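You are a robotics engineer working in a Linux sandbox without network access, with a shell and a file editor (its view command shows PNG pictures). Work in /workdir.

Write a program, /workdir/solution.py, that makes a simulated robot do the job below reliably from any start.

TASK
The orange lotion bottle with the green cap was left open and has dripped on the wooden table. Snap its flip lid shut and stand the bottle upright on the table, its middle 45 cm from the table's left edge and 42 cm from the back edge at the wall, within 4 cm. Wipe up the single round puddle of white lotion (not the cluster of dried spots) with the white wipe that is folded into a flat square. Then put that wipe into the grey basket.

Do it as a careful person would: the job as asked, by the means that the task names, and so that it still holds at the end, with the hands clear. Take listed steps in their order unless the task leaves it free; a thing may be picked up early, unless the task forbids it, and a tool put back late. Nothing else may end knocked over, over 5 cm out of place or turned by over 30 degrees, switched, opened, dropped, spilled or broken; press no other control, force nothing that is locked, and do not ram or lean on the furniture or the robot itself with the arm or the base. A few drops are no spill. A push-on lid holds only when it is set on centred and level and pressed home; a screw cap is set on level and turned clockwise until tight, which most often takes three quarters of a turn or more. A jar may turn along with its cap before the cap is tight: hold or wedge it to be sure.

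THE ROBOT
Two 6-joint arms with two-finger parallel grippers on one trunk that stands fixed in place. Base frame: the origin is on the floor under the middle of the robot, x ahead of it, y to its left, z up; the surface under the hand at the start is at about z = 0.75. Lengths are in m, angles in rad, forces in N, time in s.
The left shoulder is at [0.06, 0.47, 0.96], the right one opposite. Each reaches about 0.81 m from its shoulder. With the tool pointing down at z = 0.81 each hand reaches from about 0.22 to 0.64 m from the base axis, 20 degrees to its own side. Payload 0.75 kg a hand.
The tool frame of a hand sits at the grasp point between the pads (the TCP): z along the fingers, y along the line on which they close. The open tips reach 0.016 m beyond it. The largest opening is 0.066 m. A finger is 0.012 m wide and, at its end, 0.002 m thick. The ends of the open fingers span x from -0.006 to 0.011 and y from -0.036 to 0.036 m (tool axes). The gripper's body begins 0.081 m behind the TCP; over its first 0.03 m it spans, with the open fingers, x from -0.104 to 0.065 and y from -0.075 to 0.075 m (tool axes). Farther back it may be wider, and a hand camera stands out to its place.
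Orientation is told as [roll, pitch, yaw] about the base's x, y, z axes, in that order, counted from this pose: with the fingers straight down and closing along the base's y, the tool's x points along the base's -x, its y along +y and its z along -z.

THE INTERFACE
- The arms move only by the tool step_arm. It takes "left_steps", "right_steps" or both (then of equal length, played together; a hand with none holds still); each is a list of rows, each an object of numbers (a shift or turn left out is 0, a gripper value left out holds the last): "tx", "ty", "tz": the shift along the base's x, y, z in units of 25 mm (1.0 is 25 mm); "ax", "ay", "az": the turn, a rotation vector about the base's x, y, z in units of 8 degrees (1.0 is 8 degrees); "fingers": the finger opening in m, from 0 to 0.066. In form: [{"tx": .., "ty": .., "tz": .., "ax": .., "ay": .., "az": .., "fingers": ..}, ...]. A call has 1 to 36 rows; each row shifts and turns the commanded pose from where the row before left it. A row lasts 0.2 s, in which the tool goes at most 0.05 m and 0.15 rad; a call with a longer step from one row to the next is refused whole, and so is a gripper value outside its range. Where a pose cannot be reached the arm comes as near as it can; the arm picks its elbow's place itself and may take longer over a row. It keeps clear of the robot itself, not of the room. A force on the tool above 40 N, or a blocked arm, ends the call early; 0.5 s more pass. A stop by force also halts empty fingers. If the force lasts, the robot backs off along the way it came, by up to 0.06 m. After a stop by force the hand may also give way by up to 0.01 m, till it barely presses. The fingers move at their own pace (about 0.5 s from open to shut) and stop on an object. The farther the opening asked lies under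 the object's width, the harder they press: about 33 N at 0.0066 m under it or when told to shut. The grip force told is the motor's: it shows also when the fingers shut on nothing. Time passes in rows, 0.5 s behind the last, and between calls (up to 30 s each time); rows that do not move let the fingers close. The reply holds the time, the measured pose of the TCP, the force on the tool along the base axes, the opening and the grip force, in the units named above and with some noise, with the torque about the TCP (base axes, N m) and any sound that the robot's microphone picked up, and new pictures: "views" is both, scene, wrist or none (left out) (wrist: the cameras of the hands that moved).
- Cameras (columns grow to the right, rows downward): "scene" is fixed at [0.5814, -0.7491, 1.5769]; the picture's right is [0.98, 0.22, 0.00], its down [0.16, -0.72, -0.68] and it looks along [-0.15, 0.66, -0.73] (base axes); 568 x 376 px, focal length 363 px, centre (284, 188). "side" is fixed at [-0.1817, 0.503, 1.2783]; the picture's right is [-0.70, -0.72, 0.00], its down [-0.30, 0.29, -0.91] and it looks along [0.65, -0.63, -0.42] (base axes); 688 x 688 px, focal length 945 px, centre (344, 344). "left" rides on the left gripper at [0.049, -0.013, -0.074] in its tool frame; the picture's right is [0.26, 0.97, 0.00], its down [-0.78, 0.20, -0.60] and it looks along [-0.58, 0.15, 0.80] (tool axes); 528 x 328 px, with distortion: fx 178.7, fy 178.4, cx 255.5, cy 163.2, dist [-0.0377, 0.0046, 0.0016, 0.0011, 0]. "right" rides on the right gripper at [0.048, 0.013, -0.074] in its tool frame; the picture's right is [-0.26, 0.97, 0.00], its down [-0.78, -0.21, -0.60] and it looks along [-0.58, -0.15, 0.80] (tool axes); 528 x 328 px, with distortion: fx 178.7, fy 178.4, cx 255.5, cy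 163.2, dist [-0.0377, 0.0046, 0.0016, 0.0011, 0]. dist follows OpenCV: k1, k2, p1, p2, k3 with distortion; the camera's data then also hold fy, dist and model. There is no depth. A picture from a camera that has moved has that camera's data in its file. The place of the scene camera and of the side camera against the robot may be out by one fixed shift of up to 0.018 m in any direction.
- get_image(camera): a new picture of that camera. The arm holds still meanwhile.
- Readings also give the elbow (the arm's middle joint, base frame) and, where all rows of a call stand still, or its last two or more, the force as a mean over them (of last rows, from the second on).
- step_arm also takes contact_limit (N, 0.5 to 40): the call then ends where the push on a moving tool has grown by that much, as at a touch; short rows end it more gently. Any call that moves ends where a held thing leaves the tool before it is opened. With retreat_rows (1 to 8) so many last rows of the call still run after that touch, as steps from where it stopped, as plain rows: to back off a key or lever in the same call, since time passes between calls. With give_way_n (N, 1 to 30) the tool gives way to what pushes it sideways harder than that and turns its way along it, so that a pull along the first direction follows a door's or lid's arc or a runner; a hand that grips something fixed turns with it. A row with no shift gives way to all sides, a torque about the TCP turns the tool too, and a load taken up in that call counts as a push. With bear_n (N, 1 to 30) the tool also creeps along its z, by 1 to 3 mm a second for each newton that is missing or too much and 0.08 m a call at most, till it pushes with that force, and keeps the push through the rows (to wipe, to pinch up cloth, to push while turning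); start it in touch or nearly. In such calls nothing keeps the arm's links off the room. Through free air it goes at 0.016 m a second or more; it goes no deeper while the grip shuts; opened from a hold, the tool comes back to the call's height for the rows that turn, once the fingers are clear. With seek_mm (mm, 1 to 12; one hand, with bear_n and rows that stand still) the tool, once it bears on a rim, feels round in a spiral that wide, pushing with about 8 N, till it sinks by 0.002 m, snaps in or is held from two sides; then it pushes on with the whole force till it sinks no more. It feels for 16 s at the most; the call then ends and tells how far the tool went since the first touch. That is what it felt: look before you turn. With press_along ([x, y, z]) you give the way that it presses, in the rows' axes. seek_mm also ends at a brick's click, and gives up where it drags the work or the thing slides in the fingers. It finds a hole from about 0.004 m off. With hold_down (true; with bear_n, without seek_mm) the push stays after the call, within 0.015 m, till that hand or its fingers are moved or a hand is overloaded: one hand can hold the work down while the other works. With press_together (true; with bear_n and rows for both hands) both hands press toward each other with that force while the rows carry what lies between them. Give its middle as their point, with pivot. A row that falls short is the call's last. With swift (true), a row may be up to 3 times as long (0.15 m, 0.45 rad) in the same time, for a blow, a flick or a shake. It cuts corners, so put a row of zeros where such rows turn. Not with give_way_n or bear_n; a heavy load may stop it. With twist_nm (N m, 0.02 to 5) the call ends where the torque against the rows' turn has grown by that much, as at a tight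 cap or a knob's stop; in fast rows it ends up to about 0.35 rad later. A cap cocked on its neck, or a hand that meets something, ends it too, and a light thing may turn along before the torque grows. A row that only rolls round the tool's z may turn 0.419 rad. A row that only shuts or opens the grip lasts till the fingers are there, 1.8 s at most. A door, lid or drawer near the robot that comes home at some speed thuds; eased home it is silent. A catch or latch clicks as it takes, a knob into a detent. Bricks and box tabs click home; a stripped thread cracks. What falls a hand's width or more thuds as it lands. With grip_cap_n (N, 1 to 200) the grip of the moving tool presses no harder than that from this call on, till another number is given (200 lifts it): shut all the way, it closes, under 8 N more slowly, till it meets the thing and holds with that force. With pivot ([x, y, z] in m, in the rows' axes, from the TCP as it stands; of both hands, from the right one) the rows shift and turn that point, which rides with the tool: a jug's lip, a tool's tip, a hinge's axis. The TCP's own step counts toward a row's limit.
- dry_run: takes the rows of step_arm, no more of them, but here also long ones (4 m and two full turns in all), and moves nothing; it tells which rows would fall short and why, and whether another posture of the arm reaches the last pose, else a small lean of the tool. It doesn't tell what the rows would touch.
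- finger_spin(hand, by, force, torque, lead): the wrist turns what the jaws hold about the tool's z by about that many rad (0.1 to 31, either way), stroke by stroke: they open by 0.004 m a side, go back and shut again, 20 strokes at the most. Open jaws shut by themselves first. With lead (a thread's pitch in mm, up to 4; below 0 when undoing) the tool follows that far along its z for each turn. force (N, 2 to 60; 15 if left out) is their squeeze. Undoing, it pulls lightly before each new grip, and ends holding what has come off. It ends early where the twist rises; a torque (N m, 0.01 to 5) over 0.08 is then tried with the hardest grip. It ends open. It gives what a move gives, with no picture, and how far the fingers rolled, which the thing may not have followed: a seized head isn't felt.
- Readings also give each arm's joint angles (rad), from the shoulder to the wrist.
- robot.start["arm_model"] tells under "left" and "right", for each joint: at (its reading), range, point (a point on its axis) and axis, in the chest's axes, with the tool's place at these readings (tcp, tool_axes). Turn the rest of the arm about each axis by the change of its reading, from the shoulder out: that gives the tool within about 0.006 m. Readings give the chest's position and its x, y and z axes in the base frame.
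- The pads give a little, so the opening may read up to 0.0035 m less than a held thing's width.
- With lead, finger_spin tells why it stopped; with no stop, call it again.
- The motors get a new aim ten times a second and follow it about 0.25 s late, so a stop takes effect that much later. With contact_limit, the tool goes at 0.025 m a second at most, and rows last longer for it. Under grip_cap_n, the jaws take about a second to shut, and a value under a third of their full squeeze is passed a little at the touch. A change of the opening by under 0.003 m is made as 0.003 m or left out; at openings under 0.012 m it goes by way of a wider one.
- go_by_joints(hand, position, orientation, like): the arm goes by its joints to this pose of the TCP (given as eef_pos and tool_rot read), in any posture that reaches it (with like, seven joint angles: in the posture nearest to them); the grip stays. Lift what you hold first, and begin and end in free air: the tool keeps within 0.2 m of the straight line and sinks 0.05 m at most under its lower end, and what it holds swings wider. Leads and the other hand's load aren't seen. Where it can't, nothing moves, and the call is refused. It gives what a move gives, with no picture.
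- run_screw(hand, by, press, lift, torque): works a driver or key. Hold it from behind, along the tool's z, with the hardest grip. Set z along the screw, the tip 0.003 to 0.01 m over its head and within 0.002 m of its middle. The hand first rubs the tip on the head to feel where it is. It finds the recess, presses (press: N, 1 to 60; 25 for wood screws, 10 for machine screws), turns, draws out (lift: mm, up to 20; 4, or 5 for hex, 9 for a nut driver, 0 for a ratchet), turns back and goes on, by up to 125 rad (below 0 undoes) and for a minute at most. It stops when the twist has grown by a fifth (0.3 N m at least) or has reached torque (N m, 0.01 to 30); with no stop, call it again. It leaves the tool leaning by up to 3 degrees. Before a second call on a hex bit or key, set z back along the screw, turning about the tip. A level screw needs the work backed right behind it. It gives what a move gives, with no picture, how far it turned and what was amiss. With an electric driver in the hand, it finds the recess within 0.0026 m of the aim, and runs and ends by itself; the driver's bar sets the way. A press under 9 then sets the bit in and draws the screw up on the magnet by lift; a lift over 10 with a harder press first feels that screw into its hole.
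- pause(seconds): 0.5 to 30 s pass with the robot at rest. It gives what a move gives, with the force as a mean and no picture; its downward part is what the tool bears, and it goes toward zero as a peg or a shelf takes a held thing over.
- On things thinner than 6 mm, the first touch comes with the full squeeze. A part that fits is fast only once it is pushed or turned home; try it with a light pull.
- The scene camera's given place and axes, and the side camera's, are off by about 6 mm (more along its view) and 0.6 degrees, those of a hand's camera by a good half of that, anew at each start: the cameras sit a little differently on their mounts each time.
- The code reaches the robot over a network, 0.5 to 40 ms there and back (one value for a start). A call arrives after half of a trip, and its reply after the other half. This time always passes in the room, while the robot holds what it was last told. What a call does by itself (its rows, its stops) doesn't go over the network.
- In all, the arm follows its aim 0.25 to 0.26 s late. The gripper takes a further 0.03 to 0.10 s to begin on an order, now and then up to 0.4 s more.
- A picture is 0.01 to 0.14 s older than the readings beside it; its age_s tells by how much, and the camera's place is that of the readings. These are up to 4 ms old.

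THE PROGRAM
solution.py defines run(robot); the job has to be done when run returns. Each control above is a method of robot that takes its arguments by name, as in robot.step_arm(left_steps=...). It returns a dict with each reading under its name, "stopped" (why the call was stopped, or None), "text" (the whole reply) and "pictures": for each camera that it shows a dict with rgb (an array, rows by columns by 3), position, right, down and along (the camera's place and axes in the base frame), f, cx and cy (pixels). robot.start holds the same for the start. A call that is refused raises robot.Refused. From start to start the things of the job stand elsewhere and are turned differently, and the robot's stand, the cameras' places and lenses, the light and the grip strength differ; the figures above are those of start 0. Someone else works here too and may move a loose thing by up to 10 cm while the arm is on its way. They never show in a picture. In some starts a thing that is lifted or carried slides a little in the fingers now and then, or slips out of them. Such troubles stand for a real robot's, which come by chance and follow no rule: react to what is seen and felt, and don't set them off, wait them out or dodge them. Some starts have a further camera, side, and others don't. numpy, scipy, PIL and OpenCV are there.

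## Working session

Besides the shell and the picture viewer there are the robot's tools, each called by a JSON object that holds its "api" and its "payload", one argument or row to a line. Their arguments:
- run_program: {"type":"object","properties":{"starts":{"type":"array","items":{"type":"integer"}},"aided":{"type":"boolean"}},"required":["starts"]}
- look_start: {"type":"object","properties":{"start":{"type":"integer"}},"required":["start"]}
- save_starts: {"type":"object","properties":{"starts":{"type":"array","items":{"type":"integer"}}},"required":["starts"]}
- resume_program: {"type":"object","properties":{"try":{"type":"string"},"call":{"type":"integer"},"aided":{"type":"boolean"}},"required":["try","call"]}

Start 0 reads:
time_s: 0.0
left_eef_pos: [0.3485, 0.2315, 1.037]
left_tool_rot: [0.007, 0.009, 0.0]
left_ft_force: [0.3, -0.2, -0.6]
left_moment: [-0.05, -0.03, 0.0]
left_gripper_width: 0.066
left_grip_force: 0.1
left_joint angles: [0.691, 0.059, 0.0, 1.576, 0.0, 1.518, 0.689]
left_elbow: [0.12, 0.4208, 1.256]
right_eef_pos: [0.3456, -0.0792, 1.0334]
right_tool_rot: [-0.012, 0.007, 0.002]
right_ft_force: [0.3, -0.3, 0.6]
right_moment: [0.0, 0.01, -0.03]
right_gripper_width: 0.066
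right_grip_force: 0.1
right_joint angles: [0.941, 0.469, 0.0, 0.993, 0.0, 1.693, 0.937]
right_elbow: [0.171, -0.318, 1.201]
chest position: [0.0, 0.0001, 0.9602]
chest axes: [[1.0, 0.0, 0.0], [0.0, 1.0, 0.0], [0.0, 0.0, 1.0]]
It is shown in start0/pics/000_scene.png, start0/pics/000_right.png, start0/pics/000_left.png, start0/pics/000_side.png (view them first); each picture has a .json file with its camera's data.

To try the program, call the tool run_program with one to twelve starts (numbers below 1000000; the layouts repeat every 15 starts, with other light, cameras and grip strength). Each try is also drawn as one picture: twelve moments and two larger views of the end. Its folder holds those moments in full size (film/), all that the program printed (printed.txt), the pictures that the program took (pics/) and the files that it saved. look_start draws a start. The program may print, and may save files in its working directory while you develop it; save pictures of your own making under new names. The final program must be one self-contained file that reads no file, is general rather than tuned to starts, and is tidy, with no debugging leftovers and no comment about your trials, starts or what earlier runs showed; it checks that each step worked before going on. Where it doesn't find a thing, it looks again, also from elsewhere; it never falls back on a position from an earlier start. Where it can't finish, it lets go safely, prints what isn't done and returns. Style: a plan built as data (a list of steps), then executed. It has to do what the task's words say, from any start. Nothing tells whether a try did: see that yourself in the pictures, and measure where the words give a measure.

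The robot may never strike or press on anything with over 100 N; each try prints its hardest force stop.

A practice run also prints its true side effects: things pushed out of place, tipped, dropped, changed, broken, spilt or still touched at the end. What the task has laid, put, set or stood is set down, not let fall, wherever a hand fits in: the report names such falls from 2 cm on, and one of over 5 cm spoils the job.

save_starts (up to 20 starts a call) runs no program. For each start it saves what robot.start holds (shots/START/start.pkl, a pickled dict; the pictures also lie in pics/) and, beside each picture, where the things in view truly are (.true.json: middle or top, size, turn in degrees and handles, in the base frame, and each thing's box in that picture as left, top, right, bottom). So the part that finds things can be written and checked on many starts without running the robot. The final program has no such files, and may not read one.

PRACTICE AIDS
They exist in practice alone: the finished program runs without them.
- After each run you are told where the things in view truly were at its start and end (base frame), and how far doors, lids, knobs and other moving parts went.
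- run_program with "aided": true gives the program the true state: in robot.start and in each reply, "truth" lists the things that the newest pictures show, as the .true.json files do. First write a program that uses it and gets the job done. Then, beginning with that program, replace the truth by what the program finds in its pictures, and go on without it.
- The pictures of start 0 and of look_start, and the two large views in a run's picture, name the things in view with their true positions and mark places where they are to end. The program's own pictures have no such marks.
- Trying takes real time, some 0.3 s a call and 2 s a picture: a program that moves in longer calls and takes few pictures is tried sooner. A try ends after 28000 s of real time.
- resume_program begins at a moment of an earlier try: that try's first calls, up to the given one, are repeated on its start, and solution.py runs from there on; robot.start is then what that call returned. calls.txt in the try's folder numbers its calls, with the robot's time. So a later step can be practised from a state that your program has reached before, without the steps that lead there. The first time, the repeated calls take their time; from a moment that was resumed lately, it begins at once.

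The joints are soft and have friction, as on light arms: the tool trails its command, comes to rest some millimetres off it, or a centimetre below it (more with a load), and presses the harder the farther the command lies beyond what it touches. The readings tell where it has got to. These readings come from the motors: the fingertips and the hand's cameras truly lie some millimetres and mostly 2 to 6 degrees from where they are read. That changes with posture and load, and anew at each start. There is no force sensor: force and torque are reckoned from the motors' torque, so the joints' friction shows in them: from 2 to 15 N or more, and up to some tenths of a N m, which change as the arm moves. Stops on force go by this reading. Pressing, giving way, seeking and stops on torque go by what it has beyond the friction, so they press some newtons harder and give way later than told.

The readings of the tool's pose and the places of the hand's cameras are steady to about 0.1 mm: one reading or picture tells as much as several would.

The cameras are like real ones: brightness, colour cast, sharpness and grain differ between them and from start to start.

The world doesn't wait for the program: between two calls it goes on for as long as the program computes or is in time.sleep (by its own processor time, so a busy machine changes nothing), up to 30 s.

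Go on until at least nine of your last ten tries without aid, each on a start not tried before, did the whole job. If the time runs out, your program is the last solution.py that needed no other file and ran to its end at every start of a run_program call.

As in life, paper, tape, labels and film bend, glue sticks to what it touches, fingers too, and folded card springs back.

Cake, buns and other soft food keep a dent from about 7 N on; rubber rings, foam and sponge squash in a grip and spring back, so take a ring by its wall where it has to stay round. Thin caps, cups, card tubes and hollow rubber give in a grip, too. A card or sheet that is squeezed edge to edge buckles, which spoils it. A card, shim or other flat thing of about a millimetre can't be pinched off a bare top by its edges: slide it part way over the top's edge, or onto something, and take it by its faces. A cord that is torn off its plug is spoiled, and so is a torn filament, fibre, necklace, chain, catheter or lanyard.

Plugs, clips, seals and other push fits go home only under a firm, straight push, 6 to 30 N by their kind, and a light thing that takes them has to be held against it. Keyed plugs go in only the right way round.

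```bash
cd /workdir; ls -laR . | head -50; cat start0/pics/*.json; nproc; free -g; python3 -c "import cv2, scipy, numpy; print(cv2.__version__, scipy.__version__, numpy.__version__)"; pip list 2>/dev/null
```

```text
.:
total 16
drwxr-xr-x  4 agent agent 4096 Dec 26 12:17 .
drwxr-xr-x 22 root  root  4096 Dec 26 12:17 ..
drwxr-xr-x  2 agent agent 4096 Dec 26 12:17 pics
drwxr-xr-x  3 agent agent 4096 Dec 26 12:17 start0

./pics:
total 8
drwxr-xr-x 2 agent agent 4096 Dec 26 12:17 .
drwxr-xr-x 4 agent agent 4096 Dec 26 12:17 ..

./start0:
total 12
drwxr-xr-x 3 agent agent 4096 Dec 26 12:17 .
drwxr-xr-x 4 agent agent 4096 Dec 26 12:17 ..
drwxr-xr-x 2 agent agent 4096 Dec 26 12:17 pics

./start0/pics:
total 1348
drwxr-xr-x 2 agent agent   4096 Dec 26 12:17 .
drwxr-xr-x 3 agent agent   4096 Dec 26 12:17 ..
-rw-r--r-- 1 agent agent    275 Jan  1  1970 000_left.json
-rw-r--r-- 1 agent agent 206224 Jan  1  1970 000_left.png
-rw-r--r-- 1 agent agent    274 Jan  1  1970 000_right.json
-rw-r--r-- 1 agent agent 253907 Jan  1  1970 000_right.png
-rw-r--r-- 1 agent agent    198 Jan  1  1970 000_scene.json
-rw-r--r-- 1 agent agent 282323 Jan  1  1970 000_scene.png
-rw-r--r-- 1 agent agent    199 Jan  1  1970 000_side.json
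-rw-r--r-- 1 agent agent 607220 Jan  1  1970 000_side.png
{"position": [0.3006, 0.2169, 1.1113], "right": [-0.2571, 0.9664, 0.0108], "down": [0.7806, 0.2011, 0.5919], "along": [0.5698, 0.1605, -0.806], "f": 178.7, "cx": 255.5, "cy": 163.2, "fy": 178.4, "dist": [-0.0377, 0.0046, 0.0016, 0.0011, 0], "model": "radial", "age_s": 0.044}{"position": [0.297, -0.064, 1.107], "right": [0.2532, 0.9673, -0.0125], "down": [0.7805, -0.1967, 0.5935], "along": [0.5717, -0.16, -0.8048], "f": 178.7, "cx": 255.5, "cy": 163.2, "fy": 178.4, "dist": [-0.0377, 0.0046, 0.0016, 0.0011, 0], "model": "radial", "age_s": 0.018}{"position": [0.5814, -0.7491, 1.5769], "right": [0.9758, 0.2185, 0.0], "down": [0.1603, -0.7158, -0.6797], "along": [-0.1485, 0.6633, -0.7335], "f": 362.7, "cx": 284.0, "cy": 188.0, "age_s": 0.108}{"position": [-0.1817, 0.503, 1.2783], "right": [-0.6962, -0.7178, 0.0], "down": [-0.2993, 0.2903, -0.9089], "along": [0.6524, -0.6328, -0.4169], "f": 945.1, "cx": 344.0, "cy": 344.0, "age_s": 0.111}2
               total        used        free      shared  buff/cache   available
Mem:               3           0           3           0           0           3
Swap:              0           0           0
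4.12.0 1.16.1 2.3.5
```

View /workdir/start0/pics/000_scene.png

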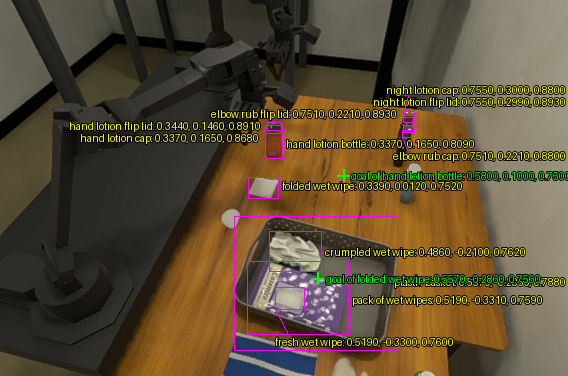

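View /workdir/start0/pics/000_right.png

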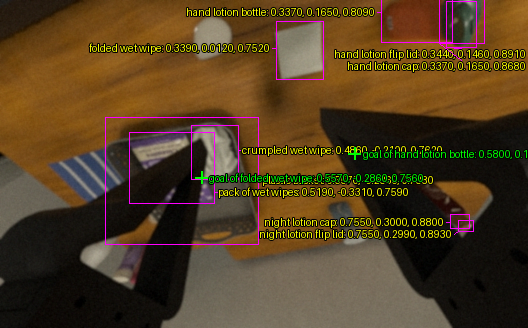

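View /workdir/start0/pics/000_left.png

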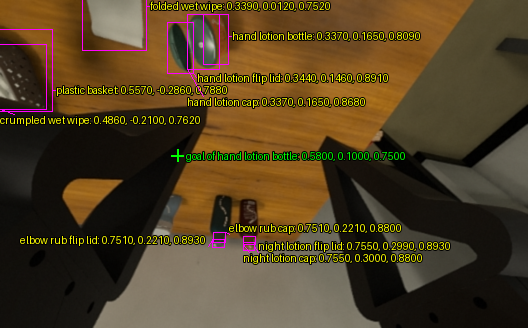

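View /workdir/start0/pics/000_side.png

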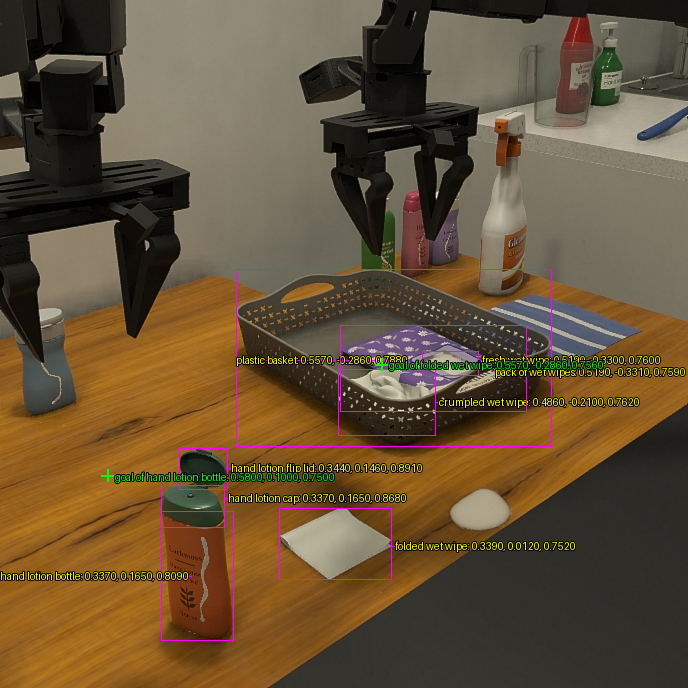

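{"api": "save_starts", "payload": {
  "starts": [0,1,2,3,4,5,6,7,8,9,10,11,12,13,14,15,16,17,18,19]
}}

```text
shots/0: start.pkl, pics/000_scene.true.json, pics/000_right.true.json, pics/000_left.true.json, pics/000_side.true.json
shots/1: start.pkl, pics/000_scene.true.json, pics/000_right.true.json, pics/000_left.true.json, pics/000_side.true.json
shots/2: start.pkl, pics/000_scene.true.json, pics/000_right.true.json, pics/000_left.true.json, pics/000_side.true.json
shots/3: start.pkl, pics/000_scene.true.json, pics/000_right.true.json, pics/000_left.true.json, pics/000_side.true.json
shots/4: start.pkl, pics/000_scene.true.json, pics/000_right.true.json, pics/000_left.true.json, pics/000_side.true.json
shots/5: start.pkl, pics/000_scene.true.json, pics/000_right.true.json, pics/000_left.true.json, pics/000_side.true.json
shots/6: start.pkl, pics/000_scene.true.json, pics/000_right.true.json, pics/000_left.true.json, pics/000_side.true.json
shots/7: start.pkl, pics/000_scene.true.json, pics/000_right.true.json, pics/000_left.true.json, pics/000_side.true.json
shots/8: start.pkl, pics/000_scene.true.json, pics/000_right.true.json, pics/000_left.true.json, pics/000_side.true.json
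shots/9: start.pkl, pics/000_scene.true.json, pics/000_right.true.json, pics/000_left.true.json, pics/000_side.true.json
shots/10: start.pkl, pics/000_scene.true.json, pics/000_right.true.json, pics/000_left.true.json, pics/000_side.true.json
shots/11: start.pkl, pics/000_scene.true.json, pics/000_right.true.json, pics/000_left.true.json, pics/000_side.true.json
shots/12: start.pkl, pics/000_scene.true.json, pics/000_right.true.json, pics/000_left.true.json, pics/000_side.true.json
shots/13: start.pkl, pics/000_scene.true.json, pics/000_right.true.json, pics/000_left.true.json, pics/000_side.true.json
shots/14: start.pkl, pics/000_scene.true.json, pics/000_right.true.json, pics/000_left.true.json, pics/000_side.true.json
shots/15: start.pkl, pics/000_scene.true.json, pics/000_right.true.json, pics/000_left.true.json, pics/000_side.true.json
shots/16: start.pkl, pics/000_scene.true.json, pics/000_right.true.json, pics/000_left.true.json, pics/000_side.true.json
shots/17: start.pkl, pics/000_scene.true.json, pics/000_right.true.json, pics/000_left.true.json, pics/000_side.true.json
shots/18: start.pkl, pics/000_scene.true.json, pics/000_right.true.json, pics/000_left.true.json, pics/000_side.true.json
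shots/19: start.pkl, pics/000_scene.true.json, pics/000_right.true.json, pics/000_left.true.json, pics/000_side.true.json
```

```bash
cd /workdir; ls shots/0 shots/0/pics shots/1/pics; cat shots/0/pics/000_scene.true.json; echo; python3 -c "
import pickle
s=pickle.load(open('shots/0/start.pkl','rb'))
for k,v in s.items():
    if k=='pictures':
        for c,p in v.items(): print(c,{a:(b.shape if hasattr(b,'shape') else b) for a,b in p.items()})
    else: print(k,repr(v))
"
```

```text
shots/0:
pics
start.pkl

shots/0/pics:
000_left.json
000_left.png
000_left.true.json
000_right.json
000_right.png
000_right.true.json
000_scene.json
000_scene.png
000_scene.true.json
000_side.json
000_side.png
000_side.true.json

shots/1/pics:
000_left.json
000_left.png
000_left.true.json
000_right.json
000_right.png
000_right.true.json
000_scene.json
000_scene.png
000_scene.true.json
000_side.json
000_side.png
000_side.true.json
{"time_s": 0.0, "things": [{"name": "hand lotion flip lid", "centre": [0.344, 0.146, 0.891], "handles": [[0.344, 0.145, 0.905]], "moves": "turns", "axis": [0.95, 0.32, 0.0], "pivot": [0.342, 0.151, 0.877], "now": 100.0, "shut_open": [0.0, 150.0], "box": [267, 122, 281, 130]}, {"name": "hand lotion bottle", "centre": [0.337, 0.165, 0.809], "size": [0.055, 0.031, 0.119], "yaw": -161.0, "tilt": 0, "foot_top_z": [0.75, 0.869], "box": [265, 130, 282, 158]}, {"name": "wooden table", "top": [0.498, -0.08, 0.75], "size": [1.24, 0.725], "yaw": -90.0}, {"name": "folded wet wipe", "centre": [0.339, 0.012, 0.752], "corners": [[0.38, 0.045, 0.754], [0.305, 0.05, 0.75], [0.301, -0.025, 0.75], [0.375, -0.03, 0.753]], "top_z": 0.758, "own_corners": [[0.306, 0.05, 0.75], [0.305, 0.05, 0.75], [0.306, 0.049, 0.751], [0.307, 0.05, 0.751]], "lies_open": 0.27, "box": [248, 177, 278, 198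]}, {"name": "plastic basket", "centre": [0.557, -0.286, 0.788], "size": [0.264, 0.351, 0.077], "yaw": -96.0, "tilt": 0, "foot_top_z": [0.75, 0.827], "box": [234, 216, 397, 350]}, {"name": "hand lotion cap", "centre": [0.337, 0.165, 0.868], "size": [0.054, 0.028, 0.016], "yaw": -161.0, "tilt": 0, "foot_top_z": [0.86, 0.877], "box": [265, 125, 282, 133]}, {"name": "crumpled wet wipe", "centre": [0.486, -0.21, 0.762], "corners": [[0.545, -0.189, 0.753], [0.425, -0.165, 0.779], [0.425, -0.234, 0.759], [0.542, -0.257, 0.769]], "top_z": 0.779, "own_corners": [[0.425, -0.165, 0.779], [0.448, -0.244, 0.753], [0.516, -0.268, 0.771], [0.516, -0.17, 0.753]], "lies_open": 0.53, "box": [269, 231, 321, 271]}, {"name": "fresh wet wipe", "centre": [0.519, -0.33, 0.76], "corners": [[0.598, -0.291, 0.759], [0.449, -0.275, 0.759], [0.439, -0.368, 0.759], [0.588, -0.384, 0.759]], "top_z": 0.76, "own_corners": [[0.446, -0.303, 0.76], [0.442, -0.34, 0.76], [0.591, -0.356, 0.76], [0.595, -0.319, 0.76]], "lies_open": 0.66, "box": [275, 287, 304, 309]}, {"name": "pack of wet wipes", "centre": [0.519, -0.331, 0.759], "corners": [[0.636, -0.275, 0.76], [0.416, -0.252, 0.76], [0.402, -0.384, 0.76], [0.621, -0.408, 0.76]], "top_z": 0.768, "box": [247, 261, 348, 334]}, {"name": "elbow rub flip lid", "centre": [0.751, 0.221, 0.893], "handles": [[0.736, 0.222, 0.892]], "moves": "turns", "axis": [0.07, 1.0, 0.0], "pivot": [0.766, 0.22, 0.89], "now": -0.0, "shut_open": [0.0, 150.0], "box": [403, 125, 414, 132]}, {"name": "elbow rub cap", "centre": [0.751, 0.221, 0.88], "size": [0.031, 0.03, 0.018], "yaw": -94.0, "tilt": 0, "foot_top_z": [0.871, 0.89], "box": [402, 130, 413, 137]}, {"name": "night lotion flip lid", "centre": [0.755, 0.299, 0.893], "handles": [[0.74, 0.298, 0.892]], "moves": "turns", "axis":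 [-0.07, 1.0, 0.0], "pivot": [0.77, 0.301, 0.89], "now": -0.0, "shut_open": [0.0, 150.0], "box": [404, 111, 414, 117]}, {"name": "night lotion cap", "centre": [0.755, 0.3, 0.88], "size": [0.031, 0.03, 0.018], "yaw": -86.0, "tilt": 0, "foot_top_z": [0.871, 0.89], "box": [403, 115, 414, 122]}]}
stopped None
text 'time_s: 0.0\nleft_eef_pos: [0.3485, 0.2315, 1.037]\nleft_tool_rot: [0.007, 0.009, 0.0]\nleft_ft_force: [0.3, -0.2, -0.6]\nleft_moment: [-0.05, -0.03, 0.0]\nleft_gripper_width: 0.066\nleft_grip_force: 0.1\nleft_joint angles: [0.691, 0.059, 0.0, 1.576, 0.0, 1.518, 0.689]\nleft_elbow: [0.12, 0.4208, 1.256]\nright_eef_pos: [0.3456, -0.0792, 1.0334]\nright_tool_rot: [-0.012, 0.007, 0.002]\nright_ft_force: [0.3, -0.3, 0.6]\nright_moment: [0.0, 0.01, -0.03]\nright_gripper_width: 0.066\nright_grip_force: 0.1\nright_joint angles: [0.941, 0.469, 0.0, 0.993, 0.0, 1.693, 0.937]\nright_elbow: [0.171, -0.318, 1.201]\nchest position: [0.0, 0.0001, 0.9602]\nchest axes: [[1.0, 0.0, 0.0], [0.0, 1.0, 0.0], [0.0, 0.0, 1.0]]'
time_s 0.0
left_eef_pos [0.3485, 0.2315, 1.037]
left_tool_rot [0.007, 0.009, 0.0]
left_ft_force [0.3, -0.2, -0.6]
left_moment [-0.05, -0.03, 0.0]
left_gripper_width 0.066
left_grip_force 0.1
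left_joint angles [0.691, 0.059, 0.0, 1.576, 0.0, 1.518, 0.689]
left_elbow [0.12, 0.4208, 1.256]
right_eef_pos [0.3456, -0.0792, 1.0334]
right_tool_rot [-0.012, 0.007, 0.002]
right_ft_force [0.3, -0.3, 0.6]
right_moment [0.0, 0.01, -0.03]
right_gripper_width 0.066
right_grip_force 0.1
right_joint angles [0.941, 0.469, 0.0, 0.993, 0.0, 1.693, 0.937]
right_elbow [0.171, -0.318, 1.201]
chest position [0.0, 0.0001, 0.9602]
chest axes [[1.0, 0.0, 0.0], [0.0, 1.0, 0.0], [0.0, 0.0, 1.0]]
scene {'position': (3,), 'right': (3,), 'down': (3,), 'along': (3,), 'f': 362.7, 'cx': 284.0, 'cy': 188.0, 'age_s': 0.108, 'rgb': (376, 568, 3)}
right {'position': (3,), 'right': (3,), 'down': (3,), 'along': (3,), 'f': 178.7, 'cx': 255.5, 'cy': 163.2, 'fy': 178.4, 'dist': (5,), 'model': 'radial', 'age_s': 0.018, 'rgb': (328, 528, 3)}
left {'position': (3,), 'right': (3,), 'down': (3,), 'along': (3,), 'f': 178.7, 'cx': 255.5, 'cy': 163.2, 'fy': 178.4, 'dist': (5,), 'model': 'radial', 'age_s': 0.044, 'rgb': (328, 528, 3)}
side {'position': (3,), 'right': (3,), 'down': (3,), 'along': (3,), 'f': 945.1, 'cx': 344.0, 'cy': 344.0, 'age_s': 0.111, 'rgb': (688, 688, 3)}
arm_model {'left': {'at': [0.69045, 0.05969, 0.0, 1.57516, 0.00017, 1.51913, 0.68958], 'range': [[-3.05433, 3.05433], [-1.81514, 1.22173], [0.0, 0.0], [0.03491, 3.10669], [-3.05433, 3.05433], [-1.8326, 2.19911], [-3.05433, 3.05433]], 'point': [[0.06, 0.47, -0.048], [0.06, 0.47, 0.0], [0.06, 0.47, 0.0], [0.1196, 0.4207, 0.2959], [0.2735, 0.2936, 0.2831], [0.3504, 0.2301, 0.2767], [0.3494, 0.2309, 0.172]], 'axis': [[0.0, 0.0, -1.0], [0.6369, 0.7709, 0.0], [0.0, 0.0, 0.0], [0.6369, 0.7709, 0.0], [-0.7693, 0.6356, 0.0641], [0.6369, 0.7709, -0.0003], [0.0098, -0.0077, 0.9999]], 'slides': [False, False, False, False, False, False, False], 'tcp':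 [0.3486, 0.2316, 0.077], 'tool_axes': [[-1.0, 0.0, 0.009], [0.0001, 1.0, 0.0077], [-0.009, 0.0077, -0.9999]]}, 'right': {'at': [0.94021, 0.4688, 0.0, 0.99397, -0.00052, 1.69332, 0.93794], 'range': [[-3.05433, 3.05433], [-1.81514, 1.22173], [0.0, 0.0], [0.03491, 3.10669], [-3.05433, 3.05433], [-1.8326, 2.19911], [-3.05433, 3.05433]], 'point': [[0.06, -0.47, -0.0481], [0.06, -0.47, 0.0], [0.06, -0.47, 0.0], [0.1712, -0.3176, 0.2407], [0.2885, -0.157, 0.2623], [0.3471, -0.0767, 0.2731], [0.3462, -0.078, 0.1684]], 'axis': [[0.0, 0.0, 1.0], [-0.8077, 0.5896, 0.0], [0.0, 0.0, 0.0], [-0.8077, 0.5896, 0.0], [0.5862, 0.803, 0.1079], [-0.8077, 0.5896, -0.0005], [-0.0081, -0.0119, -0.9999]], 'slides': [False, False, False, False, False, False, False], 'tcp': [0.3455, -0.0791, 0.0734], 'tool_axes': [[-1.0, -0.0015, 0.0073], [-0.0015, 0.9999, -0.0119], [-0.0073, -0.0119, -0.9999]]}}
```

```bash
cd /workdir; mkdir -p dev view; cat > dev/lib.py <<'EOF'
import pickle, json, numpy as np, cv2, glob, os
from PIL import Image
def load(s):
    return pickle.load(open(f'/workdir/shots/{s}/start.pkl','rb'))
def truth(s):
    d={}
    for f in sorted(glob.glob(f'/workdir/shots/{s}/pics/*.true.json')):
        for t in json.load(open(f))['things']:
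            d.setdefault(t['name'],t)
    return d
def grid(ims,cols,path,labels=None):
    h=max(i.shape[0] for i in ims); w=max(i.shape[1] for i in ims)
    rows=(len(ims)+cols-1)//cols
    out=np.zeros((rows*h,cols*w,3),np.uint8)
    for k,i in enumerate(ims):
        if i.ndim==2: i=np.dstack([i]*3)
        i=np.ascontiguousarray(i).copy()
        if labels is not None: cv2.putText(i,str(labels[k]),(4,16),cv2.FONT_HERSHEY_SIMPLEX,0.55,(0,255,255),2)
        out[k//cols*h:k//cols*h+i.shape[0],k%cols*w:k%cols*w+i.shape[1]]=i
    Image.fromarray(out).save(path)
EOF
cd dev; python3 -c "
from lib import *
for s in range(20):
    st=load(s); t=truth(s)
    print(s,list(st['pictures']), st['left_eef_pos'], st['right_eef_pos'], st['pictures']['scene']['position'],st['pictures']['scene']['f'],st['pictures']['scene']['rgb'].shape)
    for n,v in t.items():
        if n in('hand lotion flip lid','hand lotion bottle','wooden table','folded wet wipe','plastic basket','hand lotion cap'):
            print('    ',n,{k:x for k,x in v.items() if k not in('name','box','own_corners','moves','shut_open')})
    print('    ',[n for n in t])
" | cut -c1-260 | head -130
python3 -c "
from lib import *
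grid([load(s)['pictures']['scene']['rgb'] for s in range(9)],3,'../view/a.png',list(range(9)))
grid([load(s)['pictures']['scene']['rgb'] for s in range(9,18)],3,'../view/b.png',list(range(9,18)))
"
```

```text
0 ['scene', 'right', 'left', 'side'] [0.3485, 0.2315, 1.037] [0.3456, -0.0792, 1.0334] [ 0.5814 -0.7491  1.5769] 362.7 (376, 568, 3)
     hand lotion flip lid {'centre': [0.344, 0.146, 0.891], 'handles': [[0.344, 0.145, 0.905]], 'axis': [0.95, 0.32, 0.0], 'pivot': [0.342, 0.151, 0.877], 'now': 100.0}
     hand lotion bottle {'centre': [0.337, 0.165, 0.809], 'size': [0.055, 0.031, 0.119], 'yaw': -161.0, 'tilt': 0, 'foot_top_z': [0.75, 0.869]}
     wooden table {'top': [0.498, -0.08, 0.75], 'size': [1.24, 0.725], 'yaw': -90.0}
     folded wet wipe {'centre': [0.339, 0.012, 0.752], 'corners': [[0.38, 0.045, 0.754], [0.305, 0.05, 0.75], [0.301, -0.025, 0.75], [0.375, -0.03, 0.753]], 'top_z': 0.758, 'lies_open': 0.27}
     plastic basket {'centre': [0.557, -0.286, 0.788], 'size': [0.264, 0.351, 0.077], 'yaw': -96.0, 'tilt': 0, 'foot_top_z': [0.75, 0.827]}
     hand lotion cap {'centre': [0.337, 0.165, 0.868], 'size': [0.054, 0.028, 0.016], 'yaw': -161.0, 'tilt': 0, 'foot_top_z': [0.86, 0.877]}
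     ['hand lotion flip lid', 'hand lotion bottle', 'wooden table', 'folded wet wipe', 'plastic basket', 'hand lotion cap', 'crumpled wet wipe', 'fresh wet wipe', 'pack of wet wipes', 'elbow rub flip lid', 'elbow rub cap', 'night lotion flip lid', 'night lotio
1 ['scene', 'right', 'left', 'side'] [0.2682, 0.1093, 1.0842] [0.3163, -0.1591, 1.0537] [ 0.8827 -0.6737  1.5285] 330.5 (376, 568, 3)
     hand lotion flip lid {'centre': [0.367, 0.093, 0.891], 'handles': [[0.366, 0.092, 0.905]], 'axis': [0.74, -0.67, 0.0], 'pivot': [0.37, 0.097, 0.877], 'now': 100.0}
     hand lotion bottle {'centre': [0.38, 0.108, 0.809], 'size': [0.055, 0.031, 0.119], 'yaw': 138.0, 'tilt': 0, 'foot_top_z': [0.75, 0.869]}
     wooden table {'top': [0.498, -0.13, 0.75], 'size': [1.24, 0.725], 'yaw': -90.0}
     folded wet wipe {'centre': [0.339, -0.038, 0.752], 'corners': [[0.38, -0.005, 0.754], [0.305, 0.0, 0.75], [0.301, -0.075, 0.75], [0.375, -0.08, 0.753]], 'top_z': 0.758, 'lies_open': 0.27}
     plastic basket {'centre': [0.569, -0.287, 0.788], 'size': [0.264, 0.351, 0.077], 'yaw': -13.0, 'tilt': 0, 'foot_top_z': [0.75, 0.827]}
     hand lotion cap {'centre': [0.38, 0.108, 0.868], 'size': [0.054, 0.028, 0.016], 'yaw': 138.0, 'tilt': 0, 'foot_top_z': [0.86, 0.877]}
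     ['hand lotion flip lid', 'hand lotion bottle', 'wooden table', 'folded wet wipe', 'plastic basket', 'hand lotion cap', 'crumpled wet wipe', 'pack of wet wipes', 'fresh wet wipe']
2 ['scene', 'right', 'left', 'side'] [0.3313, 0.1248, 1.0124] [0.3345, -0.1161, 1.0375] [ 0.4227 -0.8485  1.4275] 516.5 (376, 568, 3)
     hand lotion flip lid {'centre': [0.47, 0.085, 0.891], 'handles': [[0.471, 0.085, 0.905]], 'axis': [0.0, 1.0, 0.0], 'pivot': [0.464, 0.085, 0.877], 'now': 100.0}
     hand lotion bottle {'centre': [0.45, 0.085, 0.809], 'size': [0.055, 0.031, 0.119], 'yaw': -90.0, 'tilt': 0, 'foot_top_z': [0.75, 0.869]}
     wooden table {'top': [0.498, -0.13, 0.75], 'size': [1.24, 0.725], 'yaw': -90.0}
     folded wet wipe {'centre': [0.339, -0.038, 0.752], 'corners': [[0.38, -0.005, 0.754], [0.305, 0.0, 0.75], [0.301, -0.075, 0.75], [0.375, -0.08, 0.753]], 'top_z': 0.758, 'lies_open': 0.27}
     plastic basket {'centre': [0.602, -0.202, 0.788], 'size': [0.264, 0.351, 0.077], 'yaw': -82.0, 'tilt': 0, 'foot_top_z': [0.75, 0.827]}
     hand lotion cap {'centre': [0.45, 0.085, 0.868], 'size': [0.054, 0.028, 0.016], 'yaw': -90.0, 'tilt': 0, 'foot_top_z': [0.86, 0.877]}
     ['hand lotion flip lid', 'hand lotion bottle', 'wooden table', 'folded wet wipe', 'plastic basket', 'hand lotion cap', 'crumpled wet wipe', 'fresh wet wipe', 'pack of wet wipes', 'elbow rub flip lid', 'elbow rub cap']
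3 ['scene', 'right', 'left', 'side'] [0.283, 0.0638, 1.0555] [0.3034, -0.1824, 1.0723] [ 0.8773 -0.8296  1.8633] 472.6 (376, 568, 3)
     hand lotion flip lid {'centre': [0.371, 0.033, 0.891], 'handles': [[0.371, 0.034, 0.905]], 'axis': [-1.0, -0.02, 0.0], 'pivot': [0.371, 0.027, 0.877], 'now': 100.0}
     hand lotion bottle {'centre': [0.371, 0.013, 0.809], 'size': [0.055, 0.031, 0.119], 'yaw': 1.0, 'tilt': 0, 'foot_top_z': [0.75, 0.869]}
     wooden table {'top': [0.497, -0.18, 0.75], 'size': [1.24, 0.725], 'yaw': -90.0}
     folded wet wipe {'centre': [0.339, -0.088, 0.752], 'corners': [[0.38, -0.055, 0.754], [0.305, -0.05, 0.75], [0.301, -0.125, 0.75], [0.375, -0.13, 0.753]], 'top_z': 0.758, 'lies_open': 0.27}
     plastic basket {'centre': [0.556, -0.242, 0.788], 'size': [0.264, 0.351, 0.077], 'yaw': -165.0, 'tilt': 0, 'foot_top_z': [0.75, 0.827]}
     hand lotion cap {'centre': [0.371, 0.013, 0.868], 'size': [0.054, 0.028, 0.016], 'yaw': 1.0, 'tilt': 0, 'foot_top_z': [0.86, 0.877]}
     ['hand lotion flip lid', 'hand lotion bottle', 'wooden table', 'folded wet wipe', 'plastic basket', 'hand lotion cap', 'fresh wet wipe', 'pack of wet wipes', 'crumpled wet wipe']
4 ['scene', 'right', 'left', 'side'] [0.3651, 0.2042, 1.05] [0.3428, -0.0874, 1.0114] [ 0.2693 -1.0723  1.7614] 516.5 (376, 568, 3)
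     hand lotion flip lid {'centre': [0.484, 0.124, 0.891], 'handles': [[0.485, 0.125, 0.905]], 'axis': [-0.36, 0.93, 0.0], 'pivot': [0.478, 0.122, 0.877], 'now': 100.0}
     hand lotion bottle {'centre': [0.465, 0.117, 0.809], 'size': [0.055, 0.031, 0.119], 'yaw': -69.0, 'tilt': 0, 'foot_top_z': [0.75, 0.869]}
     wooden table {'top': [0.498, -0.08, 0.75], 'size': [1.24, 0.725], 'yaw': -90.0}
     folded wet wipe {'centre': [0.339, 0.012, 0.752], 'corners': [[0.38, 0.045, 0.754], [0.305, 0.05, 0.75], [0.301, -0.025, 0.75], [0.375, -0.03, 0.753]], 'top_z': 0.758, 'lies_open': 0.27}
     plastic basket {'centre': [0.653, -0.189, 0.788], 'size': [0.264, 0.351, 0.077], 'yaw': -57.0, 'tilt': 0, 'foot_top_z': [0.75, 0.827]}
     hand lotion cap {'centre': [0.465, 0.117, 0.868], 'size': [0.054, 0.028, 0.016], 'yaw': -69.0, 'tilt': 0, 'foot_top_z': [0.86, 0.877]}
     ['hand lotion flip lid', 'hand lotion bottle', 'wooden table', 'folded wet wipe', 'plastic basket', 'hand lotion cap', 'crumpled wet wipe', 'elbow rub flip lid', 'elbow rub cap', 'fresh wet wipe', 'pack of wet wipes', 'night lotion flip lid', 'night lotio
5 ['scene', 'right', 'left', 'side'] [0.3409, 0.0941, 1.012] [0.3715, -0.1913, 1.0129] [0.4847 0.4212 1.6952] 496.3 (376, 568, 3)
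     hand lotion flip lid {'centre': [0.363, 0.097, 0.891], 'handles': [[0.364, 0.098, 0.905]], 'axis': [-0.91, 0.42, 0.0], 'pivot': [0.361, 0.092, 0.877], 'now': 100.0}
     hand lotion bottle {'centre': [0.355, 0.079, 0.809], 'size': [0.055, 0.031, 0.119], 'yaw': -25.0, 'tilt': 0, 'foot_top_z': [0.75, 0.869]}
     wooden table {'top': [0.497, -0.18, 0.75], 'size': [1.24, 0.725], 'yaw': -90.0}
     folded wet wipe {'centre': [0.339, -0.088, 0.752], 'corners': [[0.38, -0.055, 0.754], [0.305, -0.05, 0.75], [0.301, -0.125, 0.75], [0.375, -0.13, 0.753]], 'top_z': 0.758, 'lies_open': 0.27}
     plastic basket {'centre': [0.724, -0.344, 0.788], 'size': [0.264, 0.351, 0.077], 'yaw': -85.0, 'tilt': 0, 'foot_top_z': [0.75, 0.827]}
     hand lotion cap {'centre': [0.355, 0.079, 0.868], 'size': [0.054, 0.028, 0.016], 'yaw': -25.0, 'tilt': 0, 'foot_top_z': [0.86, 0.877]}
     ['hand lotion flip lid', 'hand lotion bottle', 'wooden table', 'folded wet wipe', 'plastic basket', 'hand lotion cap', 'crumpled wet wipe', 'elbow rub flip lid', 'elbow rub cap', 'night lotion flip lid', 'night lotion cap']
6 ['scene', 'right', 'left', 'side'] [0.2643, 0.1201, 1.0905] [0.3301, -0.1287, 1.013] [0.8071 0.57   1.4011] 469.6 (376, 568, 3)
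     hand lotion flip lid {'centre': [0.37, 0.099, 0.891], 'handles': [[0.37, 0.1, 0.905]], 'axis': [-1.0, -0.03, 0.0], 'pivot': [0.371, 0.093, 0.877], 'now': 100.0}
     hand lotion bottle {'centre': [0.371, 0.079, 0.809], 'size': [0.055, 0.031, 0.119], 'yaw': 2.0, 'tilt': 0, 'foot_top_z': [0.75, 0.869]}
     wooden table {'top': [0.498, -0.13, 0.75], 'size': [1.24, 0.725], 'yaw': -90.0}
     folded wet wipe {'centre': [0.339, -0.038, 0.752], 'corners': [[0.38, -0.005, 0.754], [0.305, 0.0, 0.75], [0.301, -0.075, 0.75], [0.375, -0.08, 0.753]], 'top_z': 0.758, 'lies_open': 0.27}
     plastic basket {'centre': [0.66, -0.251, 0.788], 'size': [0.264, 0.351, 0.077], 'yaw': -98.0, 'tilt': 0, 'foot_top_z': [0.75, 0.827]}
     hand lotion cap {'centre': [0.371, 0.079, 0.868], 'size': [0.054, 0.028, 0.016], 'yaw': 2.0, 'tilt': 0, 'foot_top_z': [0.86, 0.877]}
     ['hand lotion flip lid', 'hand lotion bottle', 'wooden table', 'folded wet wipe', 'plastic basket', 'hand lotion cap', 'crumpled wet wipe', 'fresh wet wipe', 'pack of wet wipes']
7 ['scene', 'right', 'left', 'side'] [0.3725, 0.2796, 1.066] [0.3394, -0.1015, 1.0125] [ 0.6482 -0.8607  1.5235] 402.8 (376, 568, 3)
     hand lotion flip lid {'centre': [0.307, 0.187, 0.891], 'handles': [[0.306, 0.187, 0.905]], 'axis': [-0.43, -0.9, 0.0], 'pivot': [0.312, 0.184, 0.877], 'now': 100.0}
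     hand lotion bottle {'centre': [0.325, 0.178, 0.809], 'size': [0.055, 0.031, 0.119], 'yaw': 65.0, 'tilt': 0, 'foot_top_z': [0.75, 0.869]}
     wooden table {'top': [0.498, -0.08, 0.75], 'size': [1.24, 0.725], 'yaw': -90.0}
     folded wet wipe {'centre': [0.339, 0.012, 0.752], 'corners': [[0.38, 0.045, 0.754], [0.305, 0.05, 0.75], [0.301, -0.025, 0.75], [0.375, -0.03, 0.753]], 'top_z': 0.758, 'lies_open': 0.27}
     plastic basket {'centre': [0.679, -0.207, 0.788], 'size': [0.264, 0.351, 0.077], 'yaw': -142.0, 'tilt': 0, 'foot_top_z': [0.75, 0.827]}
     hand lotion cap {'centre': [0.325, 0.178, 0.868], 'size': [0.054, 0.028, 0.016], 'yaw': 65.0, 'tilt': 0, 'foot_top_z': [0.86, 0.877]}
     ['hand lotion flip lid', 'hand lotion bottle', 'wooden table', 'folded wet wipe', 'plastic basket', 'hand lotion cap', 'fresh wet wipe', 'pack of wet wipes', 'night lotion flip lid', 'elbow rub flip lid', 'night lotion cap', 'elbow rub cap', 'crumpled wet
8 ['scene', 'right', 'left', 'side'] [0.3533, 0.6834, 1.0059] [0.3611, -0.211, 1.0505] [0.4131 0.834  1.7984] 516.5 (376, 568, 3)
     hand lotion flip lid {'centre': [0.482, 0.016, 0.891], 'handles': [[0.481, 0.015, 0.905]], 'axis': [0.79, -0.61, 0.0], 'pivot': [0.485, 0.021, 0.877], 'now': 100.0}
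     hand lotion bottle {'centre': [0.494, 0.032, 0.809], 'size': [0.055, 0.031, 0.119], 'yaw': 142.0, 'tilt': 0, 'foot_top_z': [0.75, 0.869]}
     wooden table {'top': [0.498, -0.18, 0.75], 'size': [1.24, 0.725], 'yaw': -90.0}
     folded wet wipe {'centre': [0.339, -0.088, 0.752], 'corners': [[0.38, -0.055, 0.754], [0.305, -0.05, 0.75], [0.301, -0.125, 0.75], [0.375, -0.13, 0.753]], 'top_z': 0.758, 'lies_open': 0.27}
     plastic basket {'centre': [0.623, -0.259, 0.788], 'size': [0.264, 0.351, 0.077], 'yaw': 77.0, 'tilt': 0, 'foot_top_z': [0.75, 0.827]}
     hand lotion cap {'centre': [0.494, 0.032, 0.868], 'size': [0.054, 0.028, 0.016], 'yaw': 142.0, 'tilt': 0, 'foot_top_z': [0.86, 0.877]}
     ['hand lotion flip lid', 'hand lotion bottle', 'wooden table', 'folded wet wipe', 'plastic basket', 'hand lotion cap', 'pack of wet wipes', 'fresh wet wipe']
9 ['scene', 'right', 'left', 'side'] [0.3607, 0.2132, 1.0649] [0.335, -0.1138, 1.0119] [ 0.8632 -0.3895  1.6735] 324.2 (376, 568, 3)
     hand lotion flip lid {'centre': [0.425, 0.15, 0.891], 'handles': [[0.426, 0.151, 0.905]], 'axis': [-0.83, 0.55, 0.0], 'pivot': [0.422, 0.145, 0.877], 'now': 100.0}
     hand lotion bottle {'centre': [0.414, 0.133, 0.809], 'size': [0.055, 0.031, 0.119], 'yaw': -34.0, 'tilt': 0, 'foot_top_z': [0.75, 0.869]}
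     wooden table {'top': [0.498, -0.13, 0.75], 'size': [1.24, 0.725], 'yaw': -90.0}
     folded wet wipe {'centre': [0.339, -0.038, 0.752], 'corners': [[0.38, -0.005, 0.754], [0.305, 0.0, 0.75], [0.301, -0.075, 0.75], [0.375, -0.08, 0.753]], 'top_z': 0.758, 'lies_open': 0.27}
     plastic basket {'centre': [0.565, -0.202, 0.788], 'size': [0.264, 0.351, 0.077], 'yaw': -17.0, 'tilt': 0, 'foot_top_z': [0.75, 0.827]}
     hand lotion cap {'centre': [0.414, 0.133, 0.868], 'size': [0.054, 0.028, 0.016], 'yaw': -34.0, 'tilt': 0, 'foot_top_z': [0.86, 0.877]}
     ['hand lotion flip lid', 'hand lotion bottle', 'wooden table', 'folded wet wipe', 'plastic basket', 'hand lotion cap', 'crumpled wet wipe', 'pack of wet wipes', 'fresh wet wipe', 'elbow rub flip lid', 'night lotion flip lid', 'elbow rub cap', 'night lotio
10 ['scene', 'right', 'left', 'side'] [0.3384, 0.1054, 1.0125] [0.3245, -0.1417, 1.0135] [ 0.6171 -1.0953  1.7116] 516.5 (376, 568, 3)
     hand lotion flip lid {'centre': [0.299, 0.068, 0.891], 'handles': [[0.298, 0.068, 0.905]], 'axis': [-0.09, -1.0, 0.0], 'pivot': [0.305, 0.067, 0.877], 'now': 100.0}
     hand lotion bottle {'centre': [0.319, 0.066, 0.809], 'size': [0.055, 0.031, 0.119], 'yaw': 85.0, 'tilt': 0, 'foot_top_z': [0.75, 0.869]}
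     wooden table {'top': [0.497, -0.13, 0.75], 'size': [1.24, 0.725], 'yaw': -90.0}
     folded wet wipe {'centre': [0.339, -0.038, 0.752], 'corners': [[0.38, -0.005, 0.754], [0.305, 0.0, 0.75], [0.301, -0.075, 0.75], [0.375, -0.08, 0.753]], 'top_z': 0.758, 'lies_open': 0.27}
     plastic basket {'centre': [0.506, -0.286, 0.788], 'size': [0.264, 0.351, 0.077], 'yaw': -175.0, 'tilt': 0, 'foot_top_z': [0.75, 0.827]}
     hand lotion cap {'centre': [0.319, 0.066, 0.868], 'size': [0.054, 0.028, 0.016], 'yaw': 85.0, 'tilt': 0, 'foot_top_z': [0.86, 0.877]}
     ['hand lotion flip lid', 'hand lotion bottle', 'wooden table', 'folded wet wipe', 'plastic basket', 'hand lotion cap', 'fresh wet wipe', 'pack of wet wipes', 'crumpled wet wipe', 'elbow rub flip lid', 'elbow rub cap']
11 ['scene', 'right', 'left', 'side'] [0.2896, 0.2048, 1.1246] [0.2783, -0.082, 1.0766] [ 0.5323 -0.8222  1.3928] 424.2 (376, 568, 3)
     hand lotion flip lid {'centre': [0.458, 0.17, 0.891], 'handles': [[0.457, 0.17, 0.905]], 'axis': [0.42, -0.91, 0.0], 'pivot': [0.463, 0.173, 0.877], 'now': 100.0}
     hand lotion bottle {'centre': [0.476, 0.179, 0.809], 'size': [0.055, 0.031, 0.119], 'yaw': 115.0, 'tilt': 0, 'foot_top_z': [0.75, 0.869]}
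     wooden table {'top': [0.497, -0.08, 0.75], 'size': [1.24, 0.725], 'yaw': -90.0}
     folded wet wipe {'centre': [0.339, 0.012, 0.752], 'corners': [[0.38, 0.045, 0.754], [0.305, 0.05, 0.75], [0.301, -0.025, 0.75], [0.375, -0.03, 0.753]], 'top_z': 0.758, 'lies_open': 0.27}
     plastic basket {'centre': [0.545, -0.179, 0.788], 'size': [0.264, 0.351, 0.077], 'yaw': -11.0, 'tilt': 0, 'foot_top_z': [0.75, 0.827]}
     hand lotion cap {'centre': [0.476, 0.179, 0.868], 'size': [0.054, 0.028, 0.016], 'yaw': 115.0, 'tilt': 0, 'foot_top_z': [0.86, 0.877]}
     ['hand lotion flip lid', 'hand lotion bottle', 'wooden table', 'folded wet wipe', 'plastic basket', 'hand lotion cap', 'crumpled wet wipe']
12 ['scene', 'right', 'left', 'side'] [0.3227, 0.7205, 0.9997] [0.2623, -0.1235, 1.0894] [ 0.7934 -0.6425  1.6307] 350.0 (376, 568, 3)
     hand lotion flip lid {'centre': [0.514, 0.132, 0.891], 'handles': [[0.514, 0.133, 0.905]], 'axis': [-1.0, -0.05, 0.0], 'pivot': [0.514, 0.126, 0.877], 'now': 100.0}
     hand lotion bottle {'centre': [0.515, 0.112, 0.809], 'size': [0.055, 0.031, 0.119], 'yaw': 3.0, 'tilt': 0, 'foot_top_z': [0.75, 0.869]}
     wooden table {'top': [0.497, -0.13, 0.75], 'size': [1.24, 0.725], 'yaw': -90.0}
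     folded wet wipe {'centre': [0.339, -0.038, 0.752], 'corners': [[0.38, -0.005, 0.754], [0.305, 0.0, 0.75], [0.301, -0.075, 0.75], [0.375, -0.08, 0.753]], 'top_z': 0.758, 'lies_open': 0.27}
     plastic basket {'centre': [0.63, -0.226, 0.788], 'size': [0.264, 0.351, 0.077], 'yaw': 101.0, 'tilt': 0, 'foot_top_z': [0.75, 0.827]}
     hand lotion cap {'centre': [0.515, 0.112, 0.868], 'size': [0.054, 0.028, 0.016], 'yaw': 3.0, 'tilt': 0, 'foot_top_z': [0.86, 0.877]}
     ['hand lotion flip lid', 'hand lotion bottle', 'wooden table', 'folded wet wipe', 'plastic basket', 'hand lotion cap']
13 ['scene', 'right', 'left', 'side'] [0.3023, 0.1855, 1.1229] [0.3503, -0.0517, 1.0115] [0.872  0.6621 1.4024] 499.7 (376, 568, 3)
     hand lotion flip lid {'centre': [0.388, 0.203, 0.891], 'handles': [[0.389, 0.203, 0.905]], 'axis': [-0.14, 0.99, 0.0], 'pivot': [0.382, 0.202, 0.877], 'now': 100.0}
     hand lotion bottle {'centre': [0.368, 0.2, 0.809], 'size': [0.055, 0.031, 0.119], 'yaw': -82.0, 'tilt': 0, 'foot_top_z': [0.75, 0.869]}
     wooden table {'top': [0.497, -0.08, 0.75], 'size': [1.24, 0.725], 'yaw': -90.0}
     folded wet wipe {'centre': [0.339, 0.012, 0.752], 'corners': [[0.38, 0.045, 0.754], [0.305, 0.05, 0.75], [0.301, -0.025, 0.75], [0.375, -0.03, 0.753]], 'top_z': 0.758, 'lies_open': 0.27}
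     plastic basket {'centre': [0.687, -0.125, 0.788], 'size': [0.264, 0.351, 0.077], 'yaw': 93.0, 'tilt': 0, 'foot_top_z': [0.75, 0.827]}
     hand lotion cap {'centre': [0.368, 0.2, 0.868], 'size': [0.054, 0.028, 0.016], 'yaw': -82.0, 'tilt': 0, 'foot_top_z': [0.86, 0.877]}
     ['hand lotion flip lid', 'hand lotion bottle', 'wooden table', 'folded wet wipe', 'plastic basket', 'hand lotion cap', 'pack of wet wipes', 'fresh wet wipe']
14 ['scene', 'right', 'left', 'side'] [0.3679, 0.1986, 1.0358] [0.2784, -0.0807, 1.0642] [ 0.3178 -0.781   1.6199] 470.9 (376, 568, 3)
     hand lotion flip lid {'centre': [0.386, 0.166, 0.891], 'handles': [[0.387, 0.166, 0.905]], 'axis': [-0.58, 0.81, 0.0], 'pivot': [0.382, 0.162, 0.877], 'now': 100.0}
     hand lotion bottle {'centre': [0.37, 0.154, 0.809], 'size': [0.055, 0.031, 0.119], 'yaw': -54.0, 'tilt': 0, 'foot_top_z': [0.75, 0.869]}
     wooden table {'top': [0.498, -0.08, 0.75], 'size': [1.24, 0.725], 'yaw': -90.0}
     folded wet wipe {'centre': [0.339, 0.012, 0.752], 'corners': [[0.38, 0.045, 0.754], [0.305, 0.05, 0.75], [0.301, -0.025, 0.75], [0.375, -0.03, 0.753]], 'top_z': 0.758, 'lies_open': 0.27}
     plastic basket {'centre': [0.68, -0.225, 0.788], 'size': [0.264, 0.351, 0.077], 'yaw': 53.0, 'tilt': 0, 'foot_top_z': [0.75, 0.827]}
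     hand lotion cap {'centre': [0.37, 0.154, 0.868], 'size': [0.054, 0.028, 0.016], 'yaw': -54.0, 'tilt': 0, 'foot_top_z': [0.86, 0.877]}
     ['hand lotion flip lid', 'hand lotion bottle', 'wooden table', 'folded wet wipe', 'plastic basket', 'hand lotion cap', 'elbow rub flip lid', 'elbow rub cap', 'night lotion flip lid', 'night lotion cap', 'elbow rub bottle']
15 ['scene', 'right', 'left', 'side'] [0.3207, 0.1505, 1.0126] [0.3335, -0.1196, 1.0121] [0.877  0.7891 1.6697] 516.5 (376, 568, 3)
     hand lotion flip lid {'centre': [0.344, 0.146, 0.891], 'handles': [[0.344, 0.145, 0.905]], 'axis': [0.95, 0.32, 0.0], 'pivot': [0.342, 0.151, 0.877], 'now': 100.0}
     hand lotion bottle {'centre': [0.337, 0.165, 0.809], 'size': [0.055, 0.031, 0.119], 'yaw': -161.0, 'tilt': 0, 'foot_top_z': [0.75, 0.869]}
     wooden table {'top': [0.498, -0.08, 0.75], 'size': [1.24, 0.725], 'yaw': -90.0}
     folded wet wipe {'centre': [0.339, 0.012, 0.752], 'corners': [[0.38, 0.045, 0.754], [0.305, 0.05, 0.75], [0.301, -0.025, 0.75], [0.375, -0.03, 0.753]], 'top_z': 0.758, 'lies_open': 0.27}
     plastic basket {'centre': [0.557, -0.286, 0.788], 'size': [0.264, 0.351, 0.077], 'yaw': -96.0, 'tilt': 0, 'foot_top_z': [0.75, 0.827]}
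     hand lotion cap {'centre': [0.337, 0.165, 0.868], 'size': [0.054, 0.028, 0.016], 'yaw': -161.0, 'tilt': 0, 'foot_top_z': [0.86, 0.877]}
     ['hand lotion flip lid', 'hand lotion bottle', 'wooden table', 'folded wet wipe', 'plastic basket', 'hand lotion cap', 'crumpled wet wipe', 'fresh wet wipe', 'pack of wet wipes']
16 ['scene', 'right', 'left', 'side'] [0.2713, 0.1022, 1.0684] [0.2744, -0.0951, 1.0884] [0.8312 0.3983 1.498 ] 482.8 (376, 568, 3)
     hand lotion flip lid {'centre': [0.367, 0.093, 0.891], 'handles': [[0.366, 0.092, 0.905]], 'axis': [0.74, -0.67, 0.0], 'pivot': [0.37, 0.097, 0.877], 'now': 100.0}
```

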